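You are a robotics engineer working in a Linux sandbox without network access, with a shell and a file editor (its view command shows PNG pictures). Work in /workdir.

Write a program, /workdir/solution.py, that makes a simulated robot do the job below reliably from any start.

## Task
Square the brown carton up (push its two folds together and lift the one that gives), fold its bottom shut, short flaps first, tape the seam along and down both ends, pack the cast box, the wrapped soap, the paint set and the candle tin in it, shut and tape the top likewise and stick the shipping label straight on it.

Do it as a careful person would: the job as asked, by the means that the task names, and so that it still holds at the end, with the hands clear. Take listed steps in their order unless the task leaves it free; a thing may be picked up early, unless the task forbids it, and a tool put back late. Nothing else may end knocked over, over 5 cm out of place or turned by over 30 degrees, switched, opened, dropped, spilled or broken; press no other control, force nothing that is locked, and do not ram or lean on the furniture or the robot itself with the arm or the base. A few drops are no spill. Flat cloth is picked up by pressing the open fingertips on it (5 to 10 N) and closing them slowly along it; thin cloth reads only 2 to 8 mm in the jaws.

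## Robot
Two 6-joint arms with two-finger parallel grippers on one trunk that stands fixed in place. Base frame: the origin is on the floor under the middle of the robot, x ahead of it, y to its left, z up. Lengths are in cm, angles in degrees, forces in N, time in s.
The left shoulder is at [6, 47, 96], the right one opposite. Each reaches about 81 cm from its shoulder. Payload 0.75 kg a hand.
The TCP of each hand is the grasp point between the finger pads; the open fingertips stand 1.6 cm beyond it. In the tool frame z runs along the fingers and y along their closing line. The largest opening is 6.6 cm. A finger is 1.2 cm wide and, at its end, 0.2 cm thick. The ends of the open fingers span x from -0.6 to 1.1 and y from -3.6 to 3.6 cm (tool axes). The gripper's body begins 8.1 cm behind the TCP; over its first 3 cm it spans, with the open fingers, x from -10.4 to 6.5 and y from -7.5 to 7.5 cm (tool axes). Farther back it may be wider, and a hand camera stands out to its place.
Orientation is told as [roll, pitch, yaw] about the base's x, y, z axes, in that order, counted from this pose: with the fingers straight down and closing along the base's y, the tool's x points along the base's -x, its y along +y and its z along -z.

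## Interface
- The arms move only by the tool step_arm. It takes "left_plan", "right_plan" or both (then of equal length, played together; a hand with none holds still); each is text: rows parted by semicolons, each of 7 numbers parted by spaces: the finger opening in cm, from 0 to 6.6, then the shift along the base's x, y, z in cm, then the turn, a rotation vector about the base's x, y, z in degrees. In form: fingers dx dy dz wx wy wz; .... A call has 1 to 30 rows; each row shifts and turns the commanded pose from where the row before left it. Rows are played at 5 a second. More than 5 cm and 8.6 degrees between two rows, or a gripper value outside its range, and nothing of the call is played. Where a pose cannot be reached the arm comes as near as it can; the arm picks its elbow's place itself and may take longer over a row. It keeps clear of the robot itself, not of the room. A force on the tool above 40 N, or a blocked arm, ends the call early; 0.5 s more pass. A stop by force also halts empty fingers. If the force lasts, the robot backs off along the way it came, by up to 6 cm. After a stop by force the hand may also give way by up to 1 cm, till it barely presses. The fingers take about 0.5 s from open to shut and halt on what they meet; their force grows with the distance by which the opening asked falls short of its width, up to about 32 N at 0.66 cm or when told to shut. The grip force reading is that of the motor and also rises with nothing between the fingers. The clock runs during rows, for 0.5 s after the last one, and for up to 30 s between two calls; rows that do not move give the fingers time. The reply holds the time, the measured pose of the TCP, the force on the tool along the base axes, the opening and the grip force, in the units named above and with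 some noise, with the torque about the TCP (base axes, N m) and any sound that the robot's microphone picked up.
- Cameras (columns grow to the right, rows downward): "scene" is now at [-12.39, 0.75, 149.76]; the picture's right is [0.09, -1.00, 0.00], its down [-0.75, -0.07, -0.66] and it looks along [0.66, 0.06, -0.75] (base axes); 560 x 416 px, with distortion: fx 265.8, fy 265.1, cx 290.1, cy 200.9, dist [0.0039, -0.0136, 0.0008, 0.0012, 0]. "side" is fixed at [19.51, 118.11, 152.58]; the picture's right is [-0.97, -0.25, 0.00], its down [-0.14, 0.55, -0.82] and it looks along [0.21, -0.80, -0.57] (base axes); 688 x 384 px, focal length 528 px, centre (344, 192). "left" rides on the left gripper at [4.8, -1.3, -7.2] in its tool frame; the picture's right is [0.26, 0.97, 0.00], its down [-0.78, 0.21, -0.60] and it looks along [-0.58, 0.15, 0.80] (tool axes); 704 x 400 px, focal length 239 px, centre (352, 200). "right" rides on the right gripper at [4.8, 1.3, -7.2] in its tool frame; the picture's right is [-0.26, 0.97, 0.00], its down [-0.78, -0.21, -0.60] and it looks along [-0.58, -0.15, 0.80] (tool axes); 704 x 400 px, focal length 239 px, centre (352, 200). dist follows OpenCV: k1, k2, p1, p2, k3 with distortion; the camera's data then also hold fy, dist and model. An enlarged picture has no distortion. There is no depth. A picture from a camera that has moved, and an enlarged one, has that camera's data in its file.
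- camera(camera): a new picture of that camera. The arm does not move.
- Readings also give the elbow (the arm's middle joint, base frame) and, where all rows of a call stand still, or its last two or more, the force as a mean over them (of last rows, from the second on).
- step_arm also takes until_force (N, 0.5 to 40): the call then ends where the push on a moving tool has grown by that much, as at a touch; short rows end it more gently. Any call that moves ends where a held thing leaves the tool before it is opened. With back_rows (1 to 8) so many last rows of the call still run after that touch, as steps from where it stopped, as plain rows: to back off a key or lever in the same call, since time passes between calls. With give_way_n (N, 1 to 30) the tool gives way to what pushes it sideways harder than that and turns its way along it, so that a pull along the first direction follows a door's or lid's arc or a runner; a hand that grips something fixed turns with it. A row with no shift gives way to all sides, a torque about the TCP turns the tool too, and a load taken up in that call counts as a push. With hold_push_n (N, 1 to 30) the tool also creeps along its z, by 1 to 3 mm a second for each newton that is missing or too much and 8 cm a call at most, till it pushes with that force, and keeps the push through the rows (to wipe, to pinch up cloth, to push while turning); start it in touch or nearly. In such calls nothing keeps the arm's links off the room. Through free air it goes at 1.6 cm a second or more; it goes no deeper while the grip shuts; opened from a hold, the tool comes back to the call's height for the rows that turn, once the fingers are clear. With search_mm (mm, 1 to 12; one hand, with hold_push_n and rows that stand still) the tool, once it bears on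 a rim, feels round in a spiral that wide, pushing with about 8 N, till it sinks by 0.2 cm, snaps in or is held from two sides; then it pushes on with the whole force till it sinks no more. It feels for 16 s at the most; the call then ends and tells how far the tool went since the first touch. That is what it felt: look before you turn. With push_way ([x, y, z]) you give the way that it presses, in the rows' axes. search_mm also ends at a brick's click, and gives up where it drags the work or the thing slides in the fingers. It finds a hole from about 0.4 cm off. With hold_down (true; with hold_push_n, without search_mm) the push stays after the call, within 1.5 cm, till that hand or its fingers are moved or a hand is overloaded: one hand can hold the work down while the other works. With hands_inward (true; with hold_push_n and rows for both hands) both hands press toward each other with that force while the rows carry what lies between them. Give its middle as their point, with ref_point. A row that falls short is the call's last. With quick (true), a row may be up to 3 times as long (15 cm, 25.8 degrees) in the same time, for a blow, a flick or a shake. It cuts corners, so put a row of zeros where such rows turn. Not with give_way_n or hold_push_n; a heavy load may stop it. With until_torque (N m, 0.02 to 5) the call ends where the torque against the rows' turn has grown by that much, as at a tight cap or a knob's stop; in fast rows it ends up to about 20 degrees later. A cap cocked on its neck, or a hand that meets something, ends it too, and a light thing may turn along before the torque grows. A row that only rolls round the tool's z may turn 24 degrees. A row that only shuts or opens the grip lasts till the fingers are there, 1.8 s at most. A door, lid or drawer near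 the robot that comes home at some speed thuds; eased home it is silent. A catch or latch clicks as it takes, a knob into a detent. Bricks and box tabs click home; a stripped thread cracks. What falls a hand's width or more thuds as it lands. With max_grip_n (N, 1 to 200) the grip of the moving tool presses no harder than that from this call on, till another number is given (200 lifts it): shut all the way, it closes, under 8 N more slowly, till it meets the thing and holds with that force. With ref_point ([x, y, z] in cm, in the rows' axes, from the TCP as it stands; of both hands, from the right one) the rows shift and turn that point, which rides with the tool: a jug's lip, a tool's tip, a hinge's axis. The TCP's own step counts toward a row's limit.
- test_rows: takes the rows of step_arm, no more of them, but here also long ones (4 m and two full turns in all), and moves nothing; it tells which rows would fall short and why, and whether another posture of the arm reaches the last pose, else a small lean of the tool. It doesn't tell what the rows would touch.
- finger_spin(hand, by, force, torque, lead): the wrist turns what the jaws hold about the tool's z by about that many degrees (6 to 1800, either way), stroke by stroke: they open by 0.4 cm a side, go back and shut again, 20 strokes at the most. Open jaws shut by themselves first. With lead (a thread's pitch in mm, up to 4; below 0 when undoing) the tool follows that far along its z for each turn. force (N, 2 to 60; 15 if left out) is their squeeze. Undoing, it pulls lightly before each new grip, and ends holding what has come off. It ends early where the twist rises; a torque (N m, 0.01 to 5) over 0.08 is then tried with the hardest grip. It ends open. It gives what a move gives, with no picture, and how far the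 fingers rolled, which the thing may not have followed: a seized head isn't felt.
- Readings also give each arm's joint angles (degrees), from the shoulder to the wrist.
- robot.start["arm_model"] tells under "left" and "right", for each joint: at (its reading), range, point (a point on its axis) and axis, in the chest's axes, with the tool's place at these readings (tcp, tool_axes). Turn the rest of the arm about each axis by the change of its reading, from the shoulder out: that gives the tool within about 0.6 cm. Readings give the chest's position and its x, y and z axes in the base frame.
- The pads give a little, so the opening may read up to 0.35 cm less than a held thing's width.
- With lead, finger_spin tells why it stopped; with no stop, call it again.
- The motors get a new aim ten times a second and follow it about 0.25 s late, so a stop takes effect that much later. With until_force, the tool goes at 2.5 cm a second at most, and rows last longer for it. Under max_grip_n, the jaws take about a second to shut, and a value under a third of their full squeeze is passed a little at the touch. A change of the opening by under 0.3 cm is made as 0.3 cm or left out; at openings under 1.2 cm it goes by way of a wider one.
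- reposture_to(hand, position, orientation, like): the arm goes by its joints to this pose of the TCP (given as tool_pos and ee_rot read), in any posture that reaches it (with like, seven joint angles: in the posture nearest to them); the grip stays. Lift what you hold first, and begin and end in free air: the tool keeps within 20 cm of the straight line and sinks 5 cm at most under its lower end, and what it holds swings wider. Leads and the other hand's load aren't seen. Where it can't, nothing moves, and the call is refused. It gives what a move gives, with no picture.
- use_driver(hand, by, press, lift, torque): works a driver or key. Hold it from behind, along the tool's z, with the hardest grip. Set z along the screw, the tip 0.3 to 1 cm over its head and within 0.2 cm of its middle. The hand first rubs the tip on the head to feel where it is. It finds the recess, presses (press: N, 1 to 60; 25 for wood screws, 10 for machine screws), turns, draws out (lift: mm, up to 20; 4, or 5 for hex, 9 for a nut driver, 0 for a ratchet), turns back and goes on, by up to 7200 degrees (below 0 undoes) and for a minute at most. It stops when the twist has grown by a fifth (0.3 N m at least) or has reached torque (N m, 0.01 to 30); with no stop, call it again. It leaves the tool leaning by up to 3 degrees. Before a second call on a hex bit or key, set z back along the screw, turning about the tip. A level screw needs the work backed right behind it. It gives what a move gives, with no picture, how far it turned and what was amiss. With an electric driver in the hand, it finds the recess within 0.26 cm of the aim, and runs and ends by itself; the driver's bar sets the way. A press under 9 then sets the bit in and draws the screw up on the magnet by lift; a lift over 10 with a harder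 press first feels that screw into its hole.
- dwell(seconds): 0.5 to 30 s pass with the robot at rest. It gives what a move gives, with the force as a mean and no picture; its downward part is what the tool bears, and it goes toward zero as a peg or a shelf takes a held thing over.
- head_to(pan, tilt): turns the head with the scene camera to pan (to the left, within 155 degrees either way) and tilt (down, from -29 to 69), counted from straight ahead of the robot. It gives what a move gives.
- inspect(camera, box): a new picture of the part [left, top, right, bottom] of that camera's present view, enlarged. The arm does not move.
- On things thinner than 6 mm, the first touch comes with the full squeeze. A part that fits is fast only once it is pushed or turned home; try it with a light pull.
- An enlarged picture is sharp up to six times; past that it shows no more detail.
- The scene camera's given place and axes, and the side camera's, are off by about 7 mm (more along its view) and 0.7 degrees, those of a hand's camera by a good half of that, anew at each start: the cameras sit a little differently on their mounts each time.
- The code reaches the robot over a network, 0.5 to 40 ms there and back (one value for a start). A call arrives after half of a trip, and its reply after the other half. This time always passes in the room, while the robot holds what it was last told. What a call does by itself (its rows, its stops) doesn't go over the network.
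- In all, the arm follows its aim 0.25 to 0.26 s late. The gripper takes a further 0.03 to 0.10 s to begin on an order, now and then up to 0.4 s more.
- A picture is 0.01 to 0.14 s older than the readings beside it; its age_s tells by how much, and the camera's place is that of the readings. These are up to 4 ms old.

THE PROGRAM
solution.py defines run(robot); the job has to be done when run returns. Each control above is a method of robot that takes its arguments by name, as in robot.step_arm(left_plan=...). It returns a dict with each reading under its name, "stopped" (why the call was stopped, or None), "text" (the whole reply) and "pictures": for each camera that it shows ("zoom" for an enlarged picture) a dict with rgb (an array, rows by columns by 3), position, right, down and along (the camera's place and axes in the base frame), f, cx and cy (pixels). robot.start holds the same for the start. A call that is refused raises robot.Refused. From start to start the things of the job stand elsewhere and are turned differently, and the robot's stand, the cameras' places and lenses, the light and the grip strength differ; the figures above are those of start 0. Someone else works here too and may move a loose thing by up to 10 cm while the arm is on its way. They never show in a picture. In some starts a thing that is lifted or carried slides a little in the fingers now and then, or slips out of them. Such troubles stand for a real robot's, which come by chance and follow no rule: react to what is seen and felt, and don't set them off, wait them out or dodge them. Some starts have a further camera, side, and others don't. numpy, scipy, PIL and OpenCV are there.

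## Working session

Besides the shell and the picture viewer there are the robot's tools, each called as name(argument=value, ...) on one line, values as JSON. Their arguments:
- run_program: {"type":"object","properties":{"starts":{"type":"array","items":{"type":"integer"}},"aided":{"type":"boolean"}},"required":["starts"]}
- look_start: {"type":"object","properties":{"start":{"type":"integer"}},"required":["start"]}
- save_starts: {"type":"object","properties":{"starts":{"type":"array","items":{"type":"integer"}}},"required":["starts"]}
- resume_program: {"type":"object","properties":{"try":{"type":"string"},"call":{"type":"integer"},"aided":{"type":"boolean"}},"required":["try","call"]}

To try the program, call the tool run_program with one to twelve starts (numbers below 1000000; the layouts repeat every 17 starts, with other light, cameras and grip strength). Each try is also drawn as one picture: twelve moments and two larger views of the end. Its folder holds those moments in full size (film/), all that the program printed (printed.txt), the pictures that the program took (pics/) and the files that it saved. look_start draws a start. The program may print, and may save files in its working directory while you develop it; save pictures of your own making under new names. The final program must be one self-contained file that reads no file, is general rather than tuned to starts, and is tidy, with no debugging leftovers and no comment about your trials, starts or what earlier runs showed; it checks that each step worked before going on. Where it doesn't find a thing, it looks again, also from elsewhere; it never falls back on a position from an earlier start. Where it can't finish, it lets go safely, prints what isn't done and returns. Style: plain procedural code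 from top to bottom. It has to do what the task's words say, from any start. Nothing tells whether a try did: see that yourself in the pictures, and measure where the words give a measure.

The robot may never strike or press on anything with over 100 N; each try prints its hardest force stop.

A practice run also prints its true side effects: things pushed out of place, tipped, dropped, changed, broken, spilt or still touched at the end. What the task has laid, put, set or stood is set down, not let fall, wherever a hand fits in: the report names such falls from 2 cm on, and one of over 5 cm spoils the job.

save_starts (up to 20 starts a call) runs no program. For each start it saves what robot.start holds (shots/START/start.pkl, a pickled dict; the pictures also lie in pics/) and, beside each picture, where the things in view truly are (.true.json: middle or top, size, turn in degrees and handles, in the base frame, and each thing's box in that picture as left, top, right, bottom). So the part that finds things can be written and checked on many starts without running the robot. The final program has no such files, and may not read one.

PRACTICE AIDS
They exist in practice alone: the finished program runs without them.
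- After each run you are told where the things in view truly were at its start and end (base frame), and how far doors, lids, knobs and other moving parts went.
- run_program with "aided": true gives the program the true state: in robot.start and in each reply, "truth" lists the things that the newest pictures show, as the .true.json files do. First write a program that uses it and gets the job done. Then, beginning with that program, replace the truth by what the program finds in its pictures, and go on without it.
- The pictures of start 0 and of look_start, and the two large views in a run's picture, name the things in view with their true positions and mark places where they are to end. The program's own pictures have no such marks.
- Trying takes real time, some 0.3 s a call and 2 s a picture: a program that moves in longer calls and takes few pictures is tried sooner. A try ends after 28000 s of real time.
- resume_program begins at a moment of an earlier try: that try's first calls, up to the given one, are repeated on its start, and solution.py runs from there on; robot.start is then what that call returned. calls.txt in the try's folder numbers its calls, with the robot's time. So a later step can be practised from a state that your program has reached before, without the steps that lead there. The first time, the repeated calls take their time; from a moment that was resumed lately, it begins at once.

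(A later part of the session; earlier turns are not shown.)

```bash
cd /workdir; for s in 343 350 408 409 410 412 413 415 417 419 422 424; do echo "$s: $(grep -E 'FAILED|Finished|Stopped|doubt' runs/095_start$s/log.txt runs/095_start$s/printed.txt | tail -1 | cut -c1-250)"; done; cut -c1-200 runs/095_start343/log.txt | tail -70
```

```text
343: runs/095_start343/log.txt:221 FAILED Trouble('the carton does not square up')  | (31.0,-22.5,76.2) -92 10 
350: runs/095_start350/log.txt:578 FAILED Trouble('the tape does not hold the flaps') ftf=90 | (32.1,-23.4,79.0) 160 90 
408: 
409: runs/095_start409/log.txt:253 FAILED Trouble('the flaps do not fold shut')  | (41.7,-3.3,86.4) -13 90 
410: 
412: 
413: 
415: 
417: 
419: 
422: 
424: 
117 in l(36.3,-9.5,74.3) e(-0.0,-0.3,0.2) F(6,-7,2) w0.0 r(34.4,-46.0,74.4) e(0.1,-0.5,0.0) F(3,-9,-3) lw=15 | (33.9,-20.8,75.9) -92 9
118 in l(36.5,-9.3,74.3) e(0.2,-0.1,0.2) F(5,-1,6) w0.0 r(34.6,-45.8,74.5) e(0.3,-1.0,0.1) F(2,-18,-0) lw=16 | (34.0,-20.6,75.9) -92 9
119 arc l e(0.2,-0.0,0.1) F(6,-5,0) w0.0 r e(0.6,-0.4,-0.1) F(1,-2,-4) lw=34 | (34.1,-20.6,76.9) -92 7
120 arc l e(0.1,0.1,-0.1) F(3,-3,-1) w0.0 r e(0.7,-0.4,-0.0) F(1,-1,-3) lw=45 | (34.1,-20.5,77.2) -91 8
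121   risen? 1.00 lw=45 | (34.1,-20.5,77.2) -91 8
122 risen l e(0.2,0.1,-0.1) F(4,-3,-1) w0.0 r e(0.1,-0.3,-0.2) F(-1,-1,-3) lw=35 | (33.4,-19.5,80.6) -97 29
126   tube 10 err [ 0.9  -0.43  1.16] 0.81  | (33.4,-21.1,76.0) -96 10
126   chose (array([ 34.3 , -21.53,  -4.84]), array([ 34.3 , -21.53,  -4.84]), 1) room -0.1
129 down l(36.7,-9.7,74.3) e(0.4,-0.2,0.5) F(-1,1,5) w0.0 r(32.3,-48.6,74.2) e(0.3,0.1,0.3) F(-6,-0,15) lw=14 | (33.4,-21.1,76.0) -96 10
131 in l(36.7,-9.6,74.3) e(0.4,-0.2,0.2) F(4,-7,-1) w0.0 r(32.2,-46.3,74.4) e(-0.0,0.1,0.1) F(4,-3,-4) lw=14 | (33.4,-21.0,76.0) -95 10
132 in l(36.8,-9.6,74.3) e(0.4,-0.1,0.2) F(3,-4,4) w0.0 r(32.4,-45.8,74.5) e(0.1,-0.3,0.1) F(4,-8,-3) lw=15 | (33.4,-20.6,76.0) -95 10
133 in l(37.0,-9.3,74.3) e(0.7,0.1,0.2) F(5,-3,3) w0.0 r(32.6,-45.5,74.5) e(0.2,-0.7,0.1) F(2,-13,-1) lw=15 | (33.7,-20.4,76.0) -95 10
134 arc l e(0.7,0.2,0.1) F(1,2,-0) w0.0 r e(0.5,-0.3,0.1) F(-0,-2,-4) lw=32 | (33.8,-20.4,77.1) -95 8
135 arc l e(0.7,0.2,-0.1) F(8,-9,-1) w0.0 r e(0.5,-0.4,0.0) F(0,-2,-4) lw=44 | (33.8,-20.4,77.3) -95 8
136   risen? 1.00 lw=44 | (33.8,-20.4,77.3) -95 8
137 risen l e(0.6,0.2,-0.1) F(5,-4,-2) w0.0 r e(0.4,-0.4,-0.0) F(-5,-1,0) lw=41 | (33.2,-19.6,80.1) -98 25
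141   tube 10 err [ 1.   -0.43  0.9 ] 0.83  | (32.9,-20.9,76.2) -99 10
141   chose (array([ 33.9 , -21.33,  -8.1 ]), array([ 33.06, -27.27,   4.9 ]), 1) room -0.7
144 down l(36.7,-9.6,74.3) e(0.1,-0.2,0.5) F(-5,9,10) w0.0 r(30.4,-48.3,74.2) e(0.3,0.0,0.3) F(-8,-2,20) lw=15 | (32.9,-20.9,76.2) -99 10
146 in l(36.7,-9.6,74.3) e(0.1,-0.2,0.2) F(2,-3,-1) w0.0 r(30.4,-45.9,74.5) e(0.0,0.1,0.1) F(4,-3,-5) lw=15 | (32.9,-20.7,76.2) -99 10
147 in l(36.7,-9.6,74.3) e(0.1,-0.2,0.2) F(0,1,4) w0.0 r(30.7,-45.6,74.5) e(0.2,-0.4,0.1) F(2,-10,-3) lw=15 | (33.0,-20.4,76.2) -98 10
148 in l(37.0,-9.3,74.3) e(0.4,0.1,0.2) F(1,5,6) w0.0 r(30.9,-45.2,74.6) e(0.2,-0.8,0.1) F(0,-15,-1) lw=16 | (33.2,-20.1,76.1) -99 10
149 arc l e(0.5,0.1,0.2) F(2,1,1) w0.0 r e(0.6,-0.3,-0.1) F(0,-1,-4) lw=35 | (33.4,-20.2,77.0) -98 7
150 arc l e(0.5,0.1,-0.1) F(10,-10,-0) w0.0 r e(0.4,-0.3,-0.0) F(-1,-3,-3) lw=45 | (33.4,-20.3,77.3) -98 7
151   risen? 1.00 lw=45 | (33.4,-20.3,77.3) -98 7
152   ! raise_walls<square_up  ['left hand out of reach, approached as far as the arm can: row 7 (row 7: joint 2 at its end (1 is at the shoulder); short by 0.5 cm and 0.0 degrees)']
152 risen l e(0.0,0.0,0.0) F(-9,18,3) w0.0 r e(0.0,0.0,0.0) F(-4,0,2) lw=43 | (32.9,-24.6,77.4) -90 8
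156   tube 10 err [ 0.36 -0.57  3.27] 0.84  | (32.7,-24.4,76.1) -90 9
156   chose (array([ 33.06, -24.97,   3.27]), array([ 33.06, -24.97,   3.27]), 1) room -0.3
160 down l(33.7,-12.6,74.5) e(0.4,0.1,0.7) F(2,-3,1) w0.0 r(35.0,-52.3,74.1) e(0.4,-0.0,0.2) F(-7,1,13) lw=12 | (32.7,-24.4,76.1) -90 9
162 in l(33.6,-12.2,74.3) e(0.2,0.5,-0.0) F(8,-14,-0) w0.0 r(34.4,-49.8,74.7) e(-0.1,0.0,-0.2) F(4,-3,-4) lw=12 | (32.7,-24.1,76.1) -90 9
163 in l(33.5,-12.2,74.3) e(0.2,0.5,-0.0) F(8,-12,-1) w0.0 r(34.4,-49.4,74.6) e(-0.1,0.0,-0.2) F(5,-2,-4) lw=13 | (32.6,-23.7,76.2) -90 9
164 in l(33.5,-12.2,74.3) e(0.2,0.5,-0.0) F(6,-10,-1) w0.0 r(34.5,-49.2,74.6) e(0.1,-0.2,-0.2) F(5,-5,-4) lw=13 | (32.6,-23.6,76.2) -89 9
165 arc l e(0.2,0.6,-0.0) F(1,0,-1) w0.0 r e(0.4,-0.4,-0.2) F(-0,-2,-4) lw=34 | (32.7,-23.7,76.7) -89 4
166 arc l e(0.2,0.7,-0.3) F(3,-3,-2) w0.0 r e(0.4,-0.4,-0.2) F(5,-4,-2) lw=49 | (32.7,-23.7,76.7) -89 4
167   risen? 1.00 lw=49 | (32.7,-23.7,76.7) -89 4
168 risen l e(0.3,0.6,-0.3) F(4,-4,-4) w0.0 r e(0.2,-0.4,-0.1) F(6,-5,-1) lw=44 | (32.1,-22.9,80.2) -93 23
172   tube 10 err [ 0.5  -0.61  1.6 ] 0.82  | (32.2,-24.1,76.2) -92 10
172   chose (array([ 32.7 , -24.71,  -0.4 ]), array([ 32.7 , -24.71,   4.6 ]), 1) room -0.3
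176 down l(34.1,-12.7,74.3) e(0.3,-0.2,0.6) F(2,-3,2) w0.0 r(32.7,-52.0,74.1) e(0.2,0.0,0.2) F(-5,1,11) lw=14 | (32.2,-24.1,76.2) -92 10
178 in l(34.0,-12.5,74.3) e(0.2,-0.0,0.1) F(4,-7,-0) w0.0 r(32.5,-49.6,74.5) e(-0.0,-0.0,-0.0) F(2,-2,-5) lw=14 | (32.2,-24.1,76.2) -92 10
179 in l(34.0,-12.5,74.3) e(0.2,0.1,0.1) F(3,-4,0) w0.0 r(32.7,-49.2,74.5) e(0.2,-0.4,-0.0) F(4,-7,-4) lw=14 | (32.2,-23.7,76.2) -92 10
180 in l(34.0,-12.4,74.3) e(0.2,0.1,0.1) F(2,-4,2) w0.0 r(32.9,-49.0,74.7) e(0.3,-0.7,0.1) F(4,-12,-2) lw=15 | (32.3,-23.7,76.2) -92 10
181 arc l e(0.2,0.2,0.1) F(-0,1,-2) w0.0 r e(0.4,-0.4,-0.1) F(-0,-2,-4) lw=36 | (32.4,-23.8,76.8) -91 4
182 arc l e(0.2,0.2,-0.2) F(4,-3,-1) w0.0 r e(0.3,-0.5,-0.1) F(4,-5,-3) lw=48 | (32.4,-23.8,77.0) -91 5
183   risen? 1.00 lw=48 | (32.4,-23.8,77.0) -91 5
184 risen l e(0.4,0.2,-0.2) F(4,-4,-4) w0.0 r e(0.1,-0.6,-0.1) F(5,-6,-0) lw=44 | (31.5,-23.0,80.1) -92 23
188   tube 14 err [ 0.04 -0.61  0.46] 0.81 lw=14 | (31.3,-24.3,76.3) -92 10
188   chose (array([ 31.34, -24.91,  -1.54]), array([ 31.26, -27.91,  -1.54]), 1) room -0.8
192 down l(32.8,-12.7,74.3) e(0.1,0.1,0.5) F(-4,9,8) w0.0 r(30.8,-52.1,74.1) e(0.2,0.1,0.2) F(-5,-0,16) lw=14 | (31.3,-24.3,76.3) -92 10
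194 in l(32.8,-12.7,74.3) e(0.1,0.0,0.2) F(7,-14,0) w0.0 r(30.7,-49.7,74.8) e(0.0,0.1,-0.1) F(4,-4,-4) lw=14 | (31.4,-24.1,76.3) -93 10
195 in l(32.8,-12.7,74.3) e(0.1,0.0,0.2) F(5,-9,0) w0.0 r(31.0,-49.5,74.9) e(0.3,-0.5,0.0) F(3,-9,-3) lw=15 | (31.5,-24.0,76.2) -92 10
196 in l(32.8,-12.7,74.3) e(0.1,0.1,0.2) F(4,-6,2) w0.0 r(31.1,-49.4,74.9) e(0.4,-0.7,0.0) F(4,-12,-2) lw=15 | (31.5,-24.0,76.2) -92 10
197 arc l e(0.1,0.1,0.2) F(5,-8,-1) w0.0 r e(0.5,-0.4,-0.2) F(-1,-3,-4) lw=37 | (31.7,-24.1,76.8) -91 4
198 arc l e(0.1,0.2,-0.1) F(5,-10,-1) w0.0 r e(0.3,-0.4,-0.1) F(2,-3,-1) lw=50 | (31.6,-24.0,76.9) -92 4
199   risen? 1.00 lw=50 | (31.6,-24.0,76.9) -92 4
200   ! raise_walls<square_up  ['left hand out of reach, approached as far as the arm can: row 5 (row 5: joint 2 at its end (1 is at the shoulder); short by 0.6 cm and 1.0 degrees)']
200 risen l e(0.0,0.0,0.0) F(-8,18,1) w0.0 r e(0.0,0.0,0.0) F(-4,2,1) lw=43 | (31.6,-25.7,77.5) -91 6
205   tube 14 err [-0.18 -0.55  1.47] 0.82 lw=14 | (31.3,-25.8,76.2) -94 10
205   chose (array([ 31.12, -26.35,  -2.53]), array([ 31.12, -26.35,  -2.53]), 1) room -0.4
209 down l(33.0,-14.4,74.9) e(0.3,-0.2,1.1) F(-4,7,3) w0.0 r(30.3,-53.6,74.1) e(0.4,0.0,0.3) F(-4,-1,14) lw=12 | (31.5,-25.9,76.2) -95 10
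211 in l(33.1,-14.4,75.8) e(0.5,-0.2,1.1) F(3,-5,1) w0.0 r(30.1,-51.4,74.3) e(0.1,-0.1,0.0) F(4,-5,-4) lw=13 | (31.5,-25.7,76.2) -95 10
212 in l(33.4,-14.2,75.6) e(0.8,0.0,0.9) F(4,-1,-0) w0.0 r(30.3,-50.9,74.4) e(0.3,-0.5,0.1) F(3,-10,-4) lw=14 | (31.1,-25.4,76.2) -93 10
213 in l(33.5,-13.9,75.6) e(0.9,0.3,0.9) F(-3,11,2) w0.0 r(30.4,-50.7,74.4) e(0.3,-0.6,0.1) F(4,-10,-2) lw=14 | (30.9,-25.2,76.2) -93 10
214 arc l e(0.6,0.1,0.9) F(-1,3,1) w0.0 r e(0.3,-0.4,-0.1) F(-1,-2,-5) lw=35 | (30.8,-25.4,76.7) -93 6
215 arc l e(0.6,0.1,0.7) F(4,-4,-1) w0.0 r e(0.1,-0.4,-0.2) F(3,-5,-3) lw=47 | (30.9,-25.5,76.9) -92 6
216   risen? 1.00 lw=47 | (30.9,-25.5,76.9) -92 6
217   ! raise_walls<square_up  ['left hand out of reach, approached as far as the arm can: row 3 (row 3: joint 2 at its end (1 is at the shoulder); short by 0.6 cm and 0.0 degrees)']
217 risen l e(0.0,0.0,0.0) F(-10,23,2) w0.0 r e(0.0,0.0,0.0) F(-4,1,0) lw=50 | (30.8,-26.1,77.5) -93 4
221 FAILED Trouble('the carton does not square up')  | (31.0,-22.5,76.2) -92 10 
```

```bash
cd /workdir && cat dev/src/60_square.py
```

```text
# ---------------------------------------------------------------- squaring the carton up
HALF_LENGTH, HALF_WIDTH, FLAP = 11.1, 7.65, 7.4
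FLAT = sheet(24.4, 37.2, (TABLE + 0.5,), v=-7.5)
TUBE = sheet(24.4, 22.6, (TABLE + 0.5, TABLE + 8))
OVERHANG = np.array([(u, side * (11.3 + d), TABLE + d) for u in np.linspace(-12, 12, 7) for d in (2, 4, 7) for side in (1, -1)])


def across(place, v):
    return np.r_[spot(place, 0, v, 0)[:2], place[2]]


def tube_shape(angle):
    """The lying carton, its side walls risen by an angle."""
    c, s = cos_sin(angle)
    return [("brown", np.vstack([cuboid(24.4, 22.3, TABLE, TABLE), cuboid(24.4, 22.3, *[TABLE + 0.3 + 15.1 * s] * 2, v=-15 * c)]))]


def see_tube(near, cm, degrees):
    """Find the lying carton; tells the angle at which its side walls stand."""
    picture = view(spot(near, 0, -5, TABLE + 5), 19 + cm)
    fits = []
    for angle in (2, *range(10, 50, 4), *range(50, 99, 8)):
        place, fit = locate(picture, tube_shape(angle), near, cm, degrees)
        sharpness = edge_fit(picture, *edge_points(picture, tube_shape(angle), place, False), place[None])[0]
        fits.append((fit + sharpness, fit, angle, place))
    _, fit, angle, place = max(fits, key=lambda found: found[0])
    log('  tube', angle, true_error('flat carton', place), '%.2f' % fit, flaps())  #dev
    if fit < 0.75:
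        raise Trouble("I do not find the carton")
    c, s = cos_sin(angle)
    S.carton, S.blocks["carton"] = place, (across(place, -7.5 * c), 12.3, 11.3 + 7.5 * c, TABLE + 1 + 15.1 * s)
    return angle


def at_left_fold(place, u, dip=68, gap=0):
    return spot(place, u, 11.4 + gap, TABLE + 0.6 * cos_sin(dip)[0]), lean(min(place[2] - 90, -92), dip)


def under_right_fold(place, angle, gap=0):
    c, s = cos_sin(angle)
    radius = np.interp(angle, (0, 20), (14.4, 13.9))
    return (spot(place, 0, -11.3 - radius * c - 1.6 * gap, TABLE + 0.3 + radius * s),
            lean(place[2] + 90, np.interp(angle, (30, 75), (60, 47))))


def astride_right_fold(place, angle, gap=0):
    """One finger behind the upper edge of the side wall; the other comes down on the upper wall."""
    c, s = cos_sin(angle)
    radius, dip = np.interp(angle, (55, 80), (15.4, 14.5)), np.interp(angle, (35, 60), (55, 74))
    R = lean(place[2] + 90, dip, 90)
    v = -11.3 - radius * c + 1.85 / np.tan(np.radians(max(dip, angle))) - 2.6 * gap
    return spot(place, 0, v, TABLE - 1.45 + radius * s) + R[:, 1] * OPEN / 2, R


def side_flaps(place, dip, tipped, out=0):
    """The hands on the tube's two near side flaps, with the tube tipped up about its far edge."""
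    c, s = cos_sin(tipped)
    return {h: backed((spot(place, 12.2 - 22.6 * c + 11.3 * s, HALF_LENGTH * SIDE[h], TABLE + 22.6 * s + 11.3 * c),
                       lean(place[2], dip)), out) for h in HANDS}


def to_side_flaps(place):
    return [raised(side_flaps(place, 32, 0, out), up) for out, up in ((4.5, 2.5), (3.5, 0.3), (0, 0))]


def dragging(place, h):
    return {h: (spot(place, 0, -7.5 + 3 * SIDE[h], TABLE + 0.6), lean(place[2] + 45 * SIDE[h], 90))}


def plan_squaring(risen, right_hand, may_drag):
    """Where to drag the flat carton, where to steer it while its walls rise, and where along its fold the left hand goes."""
    def room_of(option, least):
        flat, tube, u = option
        return least_of(least, lambda: flat[0] - S.table_x[0] - 7, lambda: floor_room(TUBE, [tube]) + 0.5,
                        lambda: 2 * floor_room(FLAT, np.linspace(S.carton, flat, 5)[2:]) + 1 if flat is not S.carton else 9,
                        lambda: floor_room(OVERHANG, [tube]) + 1,
                        lambda: slack([{"left": at_left_fold(flat, u, gap=1), "right": right_hand(flat, risen, 1)},
                                       {"left": at_left_fold(tube, u, 41), "right": astride_right_fold(tube, 136)},
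                                       {"left": at_left_fold(tube, u, 54), "right": astride_right_fold(tube, 28, 1)}], least, left=0),
                        lambda: slack(to_side_flaps(across(tube, 6)), least),
                        lambda: max(slack([dragging(p, h) for p in (S.carton, flat)]) for h in HANDS) + 1)

    flats = [(0, S.carton)] + [(cost + 0.6, place) for cost, place in places_near(S.carton, (S.carton[2],))
                               if may_drag and np.hypot(*(place - S.carton)[:2]) > 2]
    steers = [(0.015 * abs(slide) + 0.008 * abs(by) + 0.03 * abs(u - 1), slide, by, u) for slide in (0, 3, 6, 9, 12)
              for by in {0, round(5 - S.carton[2])} for u in (1, -2, 3)]
    return choose([(cost + more, (flat, across(flat, -slide) + (0, 0, by), u)) for cost, flat in flats
                   for more, slide, by, u in steers], room_of, 1.2)[0]


def drag_flat_carton(place):
    h = max(HANDS, key=lambda h: slack([dragging(p, h) for p in (S.carton, place)]))
    start, end = dragging(S.carton, h)[h], dragging(place, h)[h]
    way = (end[0] - start[0]) / np.linalg.norm(end[0] - start[0])
    S.width[h] = OPEN
    if travel(**{h: shifted(start, 5 * UP)}) and move(**{h: shifted(start, 1.5 * UP)}) and press(**{h: start}, cm=0.5):
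        st('on', h)  #dev
        press(**{h: shifted(end, 0.5 * way)}, cm=1, hold_push_n=10)
    st('dragged', h)  #dev
    lift(4, h)


def walls_have_risen(place):
    """With the right fold lifted, tells whether the upper wall has come up with it on the left."""
    picture = view(spot(place, 6, -4, TABLE + 10), 12)
    fit = colour_fit(picture, [("brown", grid((9, 10.5), (-7, -5, -3, -1), (TABLE + 12.3,)))], place[None])[0]
    log('  risen? %.2f' % fit, flaps())  #dev
    return fit > 0.6


def raise_walls(place, tube, u, risen, right_hand, hover):
    """Push the folds together and take the right one up till the side walls stand; the left hand must end low."""
    dip = 41 if risen and slack([{"left": at_left_fold(place, u, 41, 1)}], left=0) > 0.5 else 68
    start = {"left": at_left_fold(place, u, dip, 0.8), "right": right_hand(place, risen, 1)}
    S.width.update(left=0, right=OPEN)
    if not (travel(**raised(start, 6)) and move(**raised(start, 1.2))
            and press(shifted(start["left"], -0.45 * UP), shifted(start["right"], -0.45 * UP * (not risen)), cm=0.35)):
        return False
    st('down', pos=True)  #dev
    table = {h: where(h)[0][2] - start[h][0][2] for h in HANDS}
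    up = {"left": table["left"] - 0.15, "right": 0 if risen else table["right"] + hover}
    met, leftward, squeeze, top = across(place, 0.8), rz(place[2])[:, 1], 0, max(risen, 56)

    def hands(at, left_dip, angle):
        fading = np.interp(angle, (36, 56), (1, 0))
        return {"left": shifted(at_left_fold(at, u, left_dip), (up["left"] + 0.3 * (1 - fading)) * UP),
                "right": shifted(right_hand(at, angle), fading * up["right"] * UP + squeeze * max(0, 1 - angle / 56) * leftward)}

    press(hands(met, dip, risen)["left"], [shifted(right_hand(place, risen, gap), up["right"] * UP) for gap in (1, 0.4)], cm=0.5)
    up["right"] -= 0 if risen else behind("right")[2]
    for _ in range(3):
        press(**hands(met, dip, risen), cm=0.5)
        st('in', pos=True)  #dev
        lack = 0.8 - (behind("left") - behind("right")) @ leftward
        if risen or lack < 0.2:
            break
        squeeze += min(1.3 * lack, 0.8)
    arc = [hands(met, dip, angle) for angle in np.linspace(risen, top, 10)]
    for first, last in ((0, 10),) if risen else ((0, 7), (7, 10)):
        if not press(**per_hand(arc[first:last]), cm=1.1, degrees=4):
            return False
        st('arc')  #dev
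        if not risen and (np.linalg.norm(behind("right")) > 2.4 if first == 0 else not walls_have_risen(met)):
            press(**per_hand(arc[last - 1:0:-1] + [raised(start, 1.2)]), cm=1.1, degrees=4)
            return False
    rest = [hands(at, dip, top) for at in np.linspace(met, tube, 4)] + [hands(tube, 41, a) for a in (62, 70, 78, 86, 94)]
    return press(**per_hand(rest), cm=1.1, degrees=4) and np.linalg.norm(behind("right")) < 2.4


def fold_walls_over(tube):
    """Fold the side walls as far as they go, as they spring back by half a right angle; tells where the tube is left."""
    def room_of(place, least):
        return least_of(least, lambda: floor_room(OVERHANG, [place]) + 1, lambda: floor_room(TUBE, [place]) + 0.5,
                        lambda: slack([{"right": astride_right_fold(place, 136)}] + to_side_flaps(place), least) - 0.5)

    press(left=[shifted(backed(S.goal["left"], cm), up * UP) for cm, up in ((3, 0.5), (9, 3), (18, 16))], cm=2.2)
    st('left', 'right')  #dev
    if press(right=[astride_right_fold(tube, angle) for angle in range(96, 137, 5)], cm=1):
        st('136', 'right')  #dev
        tube = choose([(0.03 * abs(tube[1] + v + 4), across(tube, v)) for v in range(0, 13, 2)], room_of, 1.2)[0]
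        press(right=shifted(astride_right_fold(tube, 136), 0.3 * UP), cm=0.8)
        ask("dwell", seconds=9)
        press(right=[shifted(astride_right_fold(tube, angle), up * UP) for angle, up in
                     ((130, 0.8), (120, 1), (110, 1), (100, 1.2), (92, 1.4), (88, 3))], cm=1.3)
    return tube


def square_up():
    near, cm, degrees, drags = (np.mean(S.table_x) - 4, -3, 10), 18, 40, 0
    for hover in (0.27, 0.27, 0.27, 0.6, 0.45, 0.8, 0.1) * 2:
        angle = see_tube(near, cm, degrees)
        if angle > 70:
            return
        risen, right_hand = (angle, astride_right_fold) if angle > 16 else (0, under_right_fold)
        near, tube, u = plan_squaring(risen, right_hand, angle < 8 and drags < 2)
        if near is not S.carton:
            drag_flat_carton(near)
            drags += 1
        else:
            standing, drags = raise_walls(near, tube, u, risen, right_hand, hover), 0
            st('risen', *HANDS)  #dev
            if standing and risen:
                tube = fold_walls_over(tube)
            elif where("right")[0][2] > TABLE + 10:
                press(right=[shifted(right_hand(tube, a, (90 - a) / 60), 0.5 * UP) for a in range(84, 23, -10)], cm=1.5)
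            near, S.blocks["carton"] = tube, (across(tube, -4), 12.3, 17, TABLE + 15.6)
        back_off({h: rz(near[2]) @ (0, 2 * SIDE[h], 4) for h in HANDS if where(h)[0][2] < 92})
        park()
        cm, degrees = 13, 30
    raise Trouble("the carton does not square up")


def standing_up(place, dip, count, lag=34):
    """The tube turns with the hands in the air, comes down on an edge and is tipped the rest of the way."""
    end, tipped = np.r_[spot(place, -19.85, 0, 0)[:2], place[2]], dip - lag
    aloft = [raised(side_flaps(S.carton + (end - S.carton) * t**3, 32 + (dip - 32) * t, tipped * t), min(2.2, 12 * t))
             for t in np.linspace(0, 1, count + 1)[1:]]
    return aloft + [raised(side_flaps(end, dip, angle), 0.4 + 0.2 * max(0, angle - 90)) for angle in np.linspace(tipped, 93, count // 5 + 1)]


def plan_standing():
    def room_of(option, least):
        place, dip = option
        c, s = cos_sin(dip - 43)
        wall = np.array([(-HALF_WIDTH - d * c, v, TABLE + d * s) for d in range(8, 17) for v in (-11.2, 11.2)])
        return least_of(least, lambda: place[0] - S.table_x[0] - 8.5, lambda: clearance(placed(wall, place), [ROOM["deck"]]) + 0.5,
                        lambda: slack(standing_up(place, dip, 5)[::-1], least),
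                        lambda: floor_room(STANDING, [place + (0, 0, 90)]) - 0.5, lambda: slack([pinching(place + (0, 0, 90))]))

    return choose([(cost + 0.03 * (112 - dip), (place, dip)) for cost, place in places_near(S.carton, (0, 10, 20, 30))
                   for dip in (112, 104, 96)], room_of, 1.5)[0]


def tip_up():
    """Take the tube by two flaps and stand it up, the bottom end on top."""
    for _ in range(3):
        place, dip = plan_standing()
        S.width.update(left=4.5, right=4.5)
        way = to_side_flaps(S.carton)
        if travel(**way[0]) and move(**per_hand(way[1:]), cm=1.5):
            jaws(force=14, left=0, right=0)
            st('gripped')  #dev
            if min(opening(h) for h in HANDS) > 0.12:
                break
        jaws(left=4.5, right=4.5)
        move(**way[0])
        park()
        see_tube(S.carton, 13, 30)
    else:
        raise Trouble("I cannot take hold of the carton")
    press(**per_hand(standing_up(place, dip, 20)[:19]), cm=1.6, degrees=4.8)
    st('aloft')  #dev
    for lag in (34, 44, 54):
        press(**per_hand(standing_up(place, dip, 20, lag)[19:]), cm=0.6)
        st('stood')  #dev
        if max(behind(h)[2] for h in HANDS) < 1.1:
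            break
        lift(3, *HANDS)
    jaws(left=3.5, right=3.5)
    move(**{h: (S.goal[h][0] + 6 * UP, lean(place[2], dip - 15)) for h in HANDS})
    note_carton(place + (0, 0, 90))
    park()


def stand_on_end():
    for _ in range(3):
        tip_up()
        picture, lying = view(spot(S.carton, 0, 0, TABLE + 10), 26), S.carton - (0, 0, 90)
        fit = locate(picture, carton_shape(S.flaps), S.carton, 8, 15)[1]
        if fit > 0.88 or fit > locate(picture, tube_shape(90), lying, 14, 15)[1]:
            see_carton()
            return
        S.standing = False
        square_up()
    raise Trouble("the carton does not stand up")
```

```bash
cd /workdir && cut -c1-200 runs/095_start343/log.txt | head -62; echo; cut -c1-200 runs/091_start*/log.txt | head -0; ls runs | grep -E "^09[12]"
```

```text
  2 == 0 matching arms and camera  t=1 wall=4
 26 cal [ 0.32 -0.67  0.6  -0.25  1.04 -0.11  2.01  0.3   0.08 -4.85  0.05 -0.57  1.76 -0.11  0.64 -4.14 -0.56  1.08] miss 0.07 [0.14 0.15 0.17 1.82]
 27 == 1 finding the things and making room  t=36 wall=109
 28 table (18, np.float64(63.0)) -17.5 [73.7, -17.9, 87.3]
 29   saw feeder [ 42.14   9.64 -36.  ] 0.94 
 29   saw candle tin [40.7 27.7  0. ] 0.94 err [-0.6  0.2 -0. ]
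 29   saw wrapped soap [ 27.98  10.96 -73.21] 1.0 err [-0.62  0.16 -0.21]
 29   saw cast box [30.24 26.64 45.33] 1.0 err [-0.56  0.14 -0.67]
 30   saw tape gun [ 44.23 -54.65  35.43] 0.94 err [-0.77  0.25  1.43]
 30   saw paint set [ 22.77 -33.3   76.07] 0.98 err [-0.63  0.1  -0.93]
 30 == 2 squaring the carton up  t=36 wall=121
 31   tube 2 err [-0.37  0.   -0.35] 1.00  | (39.5,-15.3,74.2) -64 0
 31   chose (array([ 31.5 , -10.5 ,  25.65]), array([ 36.69, -21.32,   4.65]), 1) room 0.3
 34 on r e(-0.0,-0.0,0.5) F(-3,-2,13)  | (39.6,-15.3,74.2) -64 0
 35 dragged r e(1.0,-0.7,0.6) F(9,-6,12)  | (35.4,-12.5,74.2) -74 0
 39   tube 2 err [-0.36  0.06  0.14] 0.98  | (35.0,-12.2,74.2) -76 0
 39   chose (array([ 34.64, -12.14,  14.14]), array([ 35.37, -15.05,  14.14]), -2) room -0.3
 42 down l(29.7,-0.9,74.3) e(-0.0,-0.1,0.5) F(-5,11,12) w0.0 r(41.7,-38.5,74.1) e(0.4,0.1,0.3) F(-6,-1,5)  | (35.0,-12.2,74.2) -76 0
 44 in l(29.7,-1.0,74.3) e(0.0,-0.2,0.2) F(2,-1,-1) w0.0 r(40.9,-37.3,74.3) e(0.2,-1.0,-0.2) F(5,-11,-5)  | (34.5,-11.8,74.2) -78 0
 45 arc l e(0.0,-0.1,0.2) F(1,-0,-2) w0.0 r e(1.1,-2.9,-0.1) F(-2,-24,1) lw=5 | (34.4,-11.6,76.6) -78 12
 46 risen l e(-0.2,0.3,-1.0) F(3,-6,-4) w0.0 r e(0.6,0.1,0.2) F(-5,1,2) lw=12 | (34.5,-11.8,74.2) -78 0
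 49   tube 14 err [-0.77  0.07  0.78] 0.95  | (34.5,-11.8,74.2) -78 0
 49   chose (array([ 33.73, -11.73,  12.78]), array([ 35.72, -20.51,  12.78]), 1) room -0.3
 52 down l(32.1,0.4,74.3) e(0.1,0.0,0.5) F(-7,10,10) w0.0 r(40.0,-38.3,74.1) e(0.2,0.0,0.3) F(-7,-0,7) lw=12 | (34.5,-11.8,74.2) -78 0
 54 in l(32.3,0.3,74.3) e(0.3,-0.1,0.2) F(2,-3,-3) w0.0 r(39.2,-36.9,74.5) e(0.0,-0.9,-0.1) F(5,-10,-2) lw=12 | (34.5,-11.8,74.2) -78 0
 55 arc l e(0.3,-0.0,0.2) F(1,-2,-2) w0.0 r e(0.5,-0.4,-0.1) F(0,-4,-3) lw=41 | (34.6,-11.9,74.8) -77 3
 56 arc l e(0.2,0.1,-0.1) F(4,-6,-3) w0.0 r e(0.6,-0.3,-0.1) F(1,-2,-4) lw=41 | (34.0,-11.3,76.4) -80 12
 57   risen? 1.00 lw=41 | (34.0,-11.3,76.4) -80 12
 58 risen l e(0.2,0.1,-0.1) F(2,-4,1) w0.0 r e(0.2,-0.2,-0.0) F(6,0,-2) lw=28 | (35.8,-18.8,80.2) -78 33
 62   tube 10 err [ 0.38 -0.47  2.55] 0.91  | (35.9,-20.3,75.6) -80 8
 62   chose (array([ 36.28, -20.77,  12.55]), array([ 36.28, -20.77,  12.55]), 1) room -2.7
 64   ! raise_walls<square_up row 2 (right hand): F passed its limit at 40 N (the readings 
 64 risen l e(0.0,0.0,0.0) F(3,-3,-2) w0.0 r e(0.0,0.0,0.0) F(-2,-1,5) lw=11 | (35.9,-20.3,75.6) -80 8
 67   tube 10 err [ 0.32 -0.47  2.66] 0.91  | (35.9,-20.3,75.6) -80 8
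 67   chose (array([ 36.22, -20.77,  12.66]), array([ 36.22, -20.77,  12.66]), 1) room -2.7
 70 down l(34.8,-8.8,74.3) e(0.3,-0.2,0.5) F(-8,13,8) w0.0 r(42.5,-47.1,74.6) e(0.3,0.3,0.8) F(-9,3,16) lw=11 | (35.9,-20.3,75.6) -80 8
 72 in l(34.9,-8.8,74.3) e(0.4,-0.2,0.2) F(-1,2,1) w0.0 r(41.4,-45.5,75.0) e(-0.3,-0.4,-0.3) F(6,-6,-3) lw=12 | (36.0,-20.4,75.6) -80 8
 73 in l(34.9,-8.8,74.3) e(0.4,-0.1,0.2) F(-2,3,2) w0.0 r(41.6,-45.3,75.1) e(0.1,-1.0,-0.1) F(8,-12,-2) lw=12 | (36.1,-20.3,75.6) -80 8
 74 arc l e(0.4,-0.1,0.1) F(3,-3,0) w0.0 r e(0.1,-0.5,-0.1) F(1,-3,-3) lw=40 | (36.0,-20.4,76.1) -80 5
 75 arc l e(0.4,-0.1,-0.1) F(7,-8,1) w0.0 r e(0.0,-0.4,-0.2) F(6,-3,-1) lw=53 | (36.0,-20.4,76.2) -80 5
 76   risen? 1.00 lw=53 | (36.0,-20.4,76.2) -80 5
 77 risen l e(0.3,0.1,-0.1) F(1,-1,0) w0.0 r e(-0.2,-0.3,-0.1) F(5,-1,-1) lw=35 | (35.2,-19.3,80.6) -85 29
 81   tube 10 err [ 0.72 -0.41  2.3 ] 0.95  | (35.3,-20.8,75.7) -84 8
 81   chose (array([ 36.02, -21.21,   8.3 ]), array([ 36.02, -21.21,   8.3 ]), 1) room -2.2
 84 down l(35.5,-9.1,74.3) e(0.2,-0.1,0.5) F(-4,5,2) w0.0 r(40.6,-48.1,74.5) e(0.7,0.1,0.7) F(-8,2,16) lw=14 | (35.3,-20.8,75.7) -84 8
 86 in l(35.5,-9.1,74.3) e(0.3,-0.1,0.2) F(1,-1,-1) w0.0 r(39.6,-45.9,75.4) e(-0.0,-0.1,-0.3) F(6,-4,-4) lw=14 | (35.3,-20.8,75.7) -84 8
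 87 in l(35.5,-9.1,74.3) e(0.3,-0.1,0.2) F(0,2,-1) w0.0 r(39.7,-45.7,75.5) e(0.2,-0.6,-0.2) F(5,-6,-2) lw=15 | (35.3,-20.6,75.7) -84 8
 88 in l(35.6,-9.0,74.3) e(0.3,-0.0,0.2) F(1,1,-0) w0.0 r(39.8,-45.6,75.6) e(0.3,-0.9,-0.1) F(6,-10,-2) lw=15 | (35.4,-20.6,75.7) -84 8
 89 arc l e(0.4,0.0,0.2) F(4,-5,-3) w0.0 r e(0.6,-0.4,-0.2) F(1,-2,-3) lw=36 | (35.6,-20.7,76.3) -83 5
 90 arc l e(0.3,0.1,-0.1) F(2,-1,-1) w0.0 r e(0.4,-0.4,-0.3) F(6,-3,-2) lw=49 | (35.6,-20.7,76.3) -83 5
 91   risen? 1.00 lw=49 | (35.6,-20.7,76.3) -83 5
 92 risen l e(0.2,0.2,-0.1) F(3,-5,-1) w0.0 r e(0.3,-0.3,-0.1) F(5,-0,-2) lw=36 | (34.5,-19.6,80.4) -89 28
 96   tube 10 err [ 0.5  -0.43  3.42] 0.92  | (34.7,-21.0,75.8) -88 9
 96   chose (array([ 35.2 , -21.43,   5.42]), array([ 35.2 , -21.43,   5.42]), 1) room -1.8
 99 down l(35.3,-9.3,74.3) e(0.2,-0.1,0.5) F(-2,5,6) w0.0 r(38.0,-48.6,74.1) e(0.3,-0.0,0.3) F(-5,-0,6) lw=14 | (34.7,-21.0,75.8) -88 9
101 in l(35.3,-9.3,74.3) e(0.2,-0.1,0.2) F(0,-1,1) w0.0 r(37.5,-46.2,74.3) e(-0.1,-0.0,-0.1) F(5,-3,-4) lw=14 | (34.7,-20.9,75.8) -88 9
102 in l(35.3,-9.3,74.3) e(0.2,-0.1,0.2) F(0,-1,2) w0.0 r(37.6,-45.9,74.3) e(0.1,-0.4,0.0) F(5,-8,-3) lw=14 | (34.6,-20.7,75.8) -87 9
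103 in l(35.3,-9.2,74.3) e(0.2,-0.0,0.2) F(1,1,6) w0.0 r(37.8,-45.7,74.5) e(0.4,-0.8,0.1) F(6,-12,-1) lw=15 | (34.7,-20.7,75.8) -87 9
104 arc l e(0.2,0.0,0.2) F(6,-7,4) w0.0 r e(0.5,-0.3,-0.0) F(1,-2,-4) lw=36 | (34.8,-20.8,76.4) -86 5
105 arc l e(0.2,0.1,-0.1) F(8,-11,-2) w0.0 r e(0.4,-0.4,-0.1) F(3,-3,-3) lw=47 | (34.9,-20.7,76.7) -86 7
106   risen? 1.00 lw=47 | (34.9,-20.7,76.7) -86 7
107 risen l e(0.3,0.2,-0.1) F(3,-1,-0) w0.0 r e(0.3,-0.5,-0.0) F(5,-5,-0) lw=43 | (33.9,-19.8,79.9) -92 25

091_start273
091_start274
091_start275
091_start276
091_start277
091_start280
091_start282
091_start284
091_start286
091_start287
091_start288
091_start289
092_start340
092_start341
092_start342
092_start343
092_start344
092_start346
092_start347
092_start349
092_start350
092_start351
092_start352
092_start353
```

View /workdir/runs/095_start343/film.png

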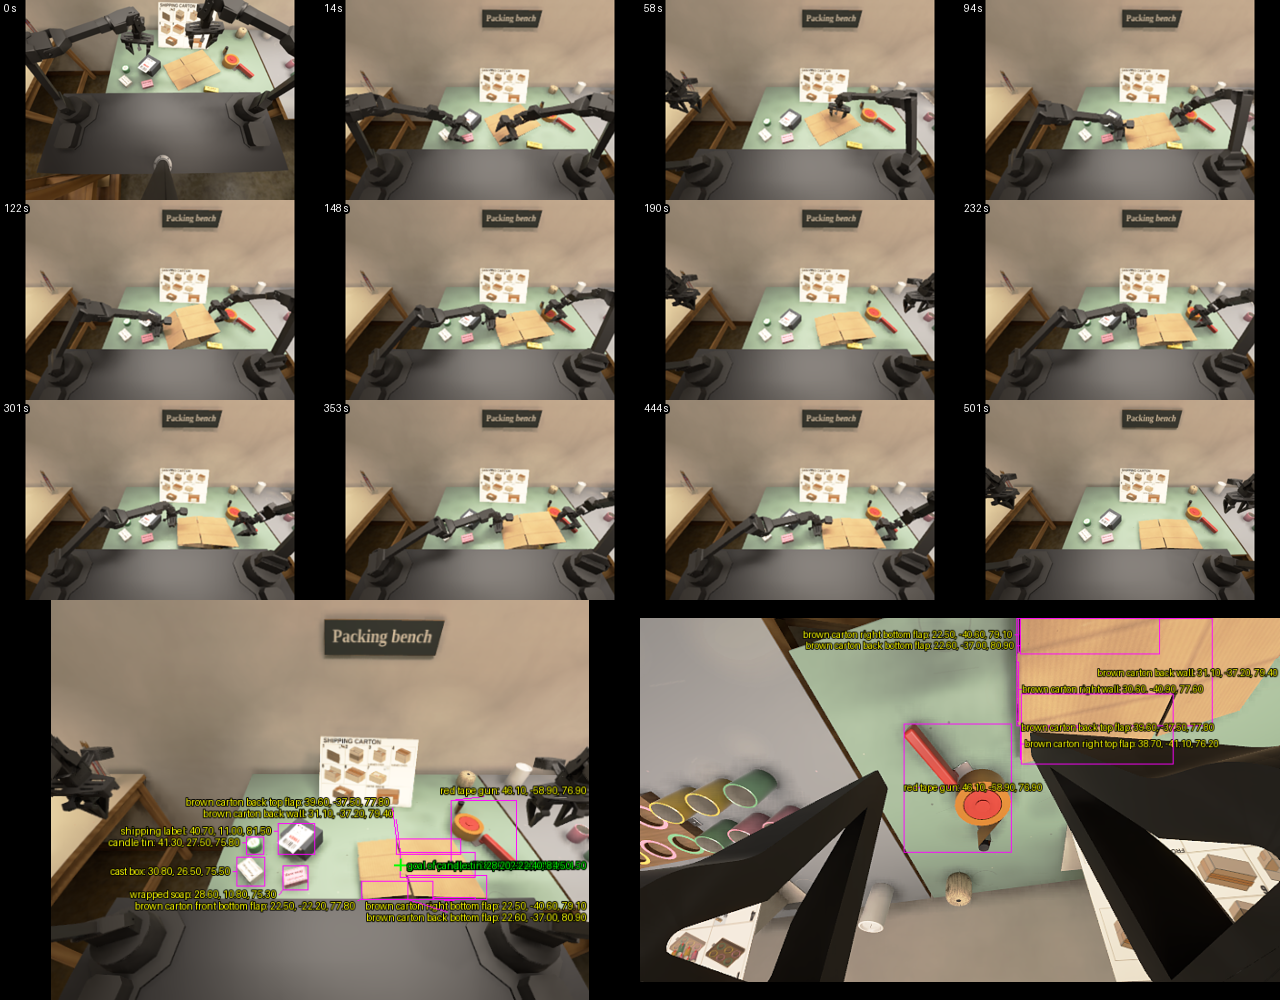

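```bash
cd /workdir; for d in runs/091_start* runs/095_start*; do s=${d##*start}; echo "$d L$((s%17)): $(awk '/== 2 /{f=1} /== 3 /{f=0} f' $d/log.txt | grep -E ' (arc|risen) |passed|dragged' | sed -E 's/^ *[0-9]+ +(arc|risen|dragged|!).*(lw=[0-9]+|limit at [0-9]+)?.* \| \(.*\) -?[0-9]+ ([0-9]+) *$/&/' | python3 -c "
import sys,re
o=[]
for l in sys.stdin:
    k=l.split()[1]
    if k=='!': o.append('STOP'); continue
    m=re.search(r'lw=(\d+)',l); t=l.split()[-1]
    o.append(('%s%s/%s'%({'arc':'','risen':'R','dragged':'D'}[k],m.group(1) if m else '',t)))
print(' '.join(o[:22]))
")"; done
```

```text
runs/091_start273 L1: D/1 34/1 54/0 R94/2 52/2 R92/2 48/4 R70/7 51/3 R76/6 51/2 R90/3 49/4 R73/7 51/2 R81/5 49/3 R73/7 51/2 R80/5 51/2 R79/6
runs/091_start274 L2: D/0 STOP R/0 STOP R/0 STOP R/0 37/0 59/1 R94/2 53/2 R95/0
runs/091_start275 L3: D/0 37/0 55/0 R96/2 56/1 R54/1 54/1 R94/0
runs/091_start276 L4: D/0 36/1 58/1 R95/2 55/0 R95/0
runs/091_start277 L5: 37/0 57/0 R95/2 54/2 R94/0
runs/091_start280 L8: 36/0 56/0 R93/2 54/0 R95/0
runs/091_start282 L10: D/1 37/0 55/0 R96/2 54/1 R96/0
runs/091_start284 L12: 36/1 55/0 R96/2 54/1 R95/0
runs/091_start286 L14: 38/0 59/1 R96/2 53/1 R95/0
runs/091_start287 L15: 36/1 55/0 R93/2 53/1 R93/0
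runs/091_start288 L16: 36/1 54/0 R94/2 53/2 R94/0
runs/091_start289 L0: 36/0 56/0 R95/2 53/1 R93/0
runs/095_start343 L3: D/0 5/12 R12/0 41/3 41/12 R28/33 STOP R11/8 40/5 53/5 R35/29 36/5 49/5 R36/28 36/5 47/7 R43/25 34/7 45/8 R35/29 32/8 44/8
runs/095_start350 L10: D/1 36/1 54/0 R94/2 56/1 R96/0
runs/095_start408 L0: 35/0 55/0 R94/2 53/1 R94/0
runs/095_start409 L1: D/1 36/1 54/0 R94/2 52/0 R92/0
runs/095_start410 L2: 36/0 56/1 R97/2 55/2 R95/0
runs/095_start412 L4: D/0 35/1 57/0 R97/3 55/1 R95/0
runs/095_start413 L5: 36/1 55/0 R94/2 55/2 R95/0
runs/095_start415 L7: D/1 36/1 55/0 R94/2 55/2 R94/0
runs/095_start417 L9: 37/0 55/0 R95/2 54/1 R97/0
runs/095_start419 L11: /12 /17 R/0 35/1 55/0 R95/2 53/1 R95/0
runs/095_start422 L14: 37/0 56/0 R95/2 53/1 R95/0
runs/095_start424 L16: 35/1 53/0 R94/2 54/2 R94/0
```

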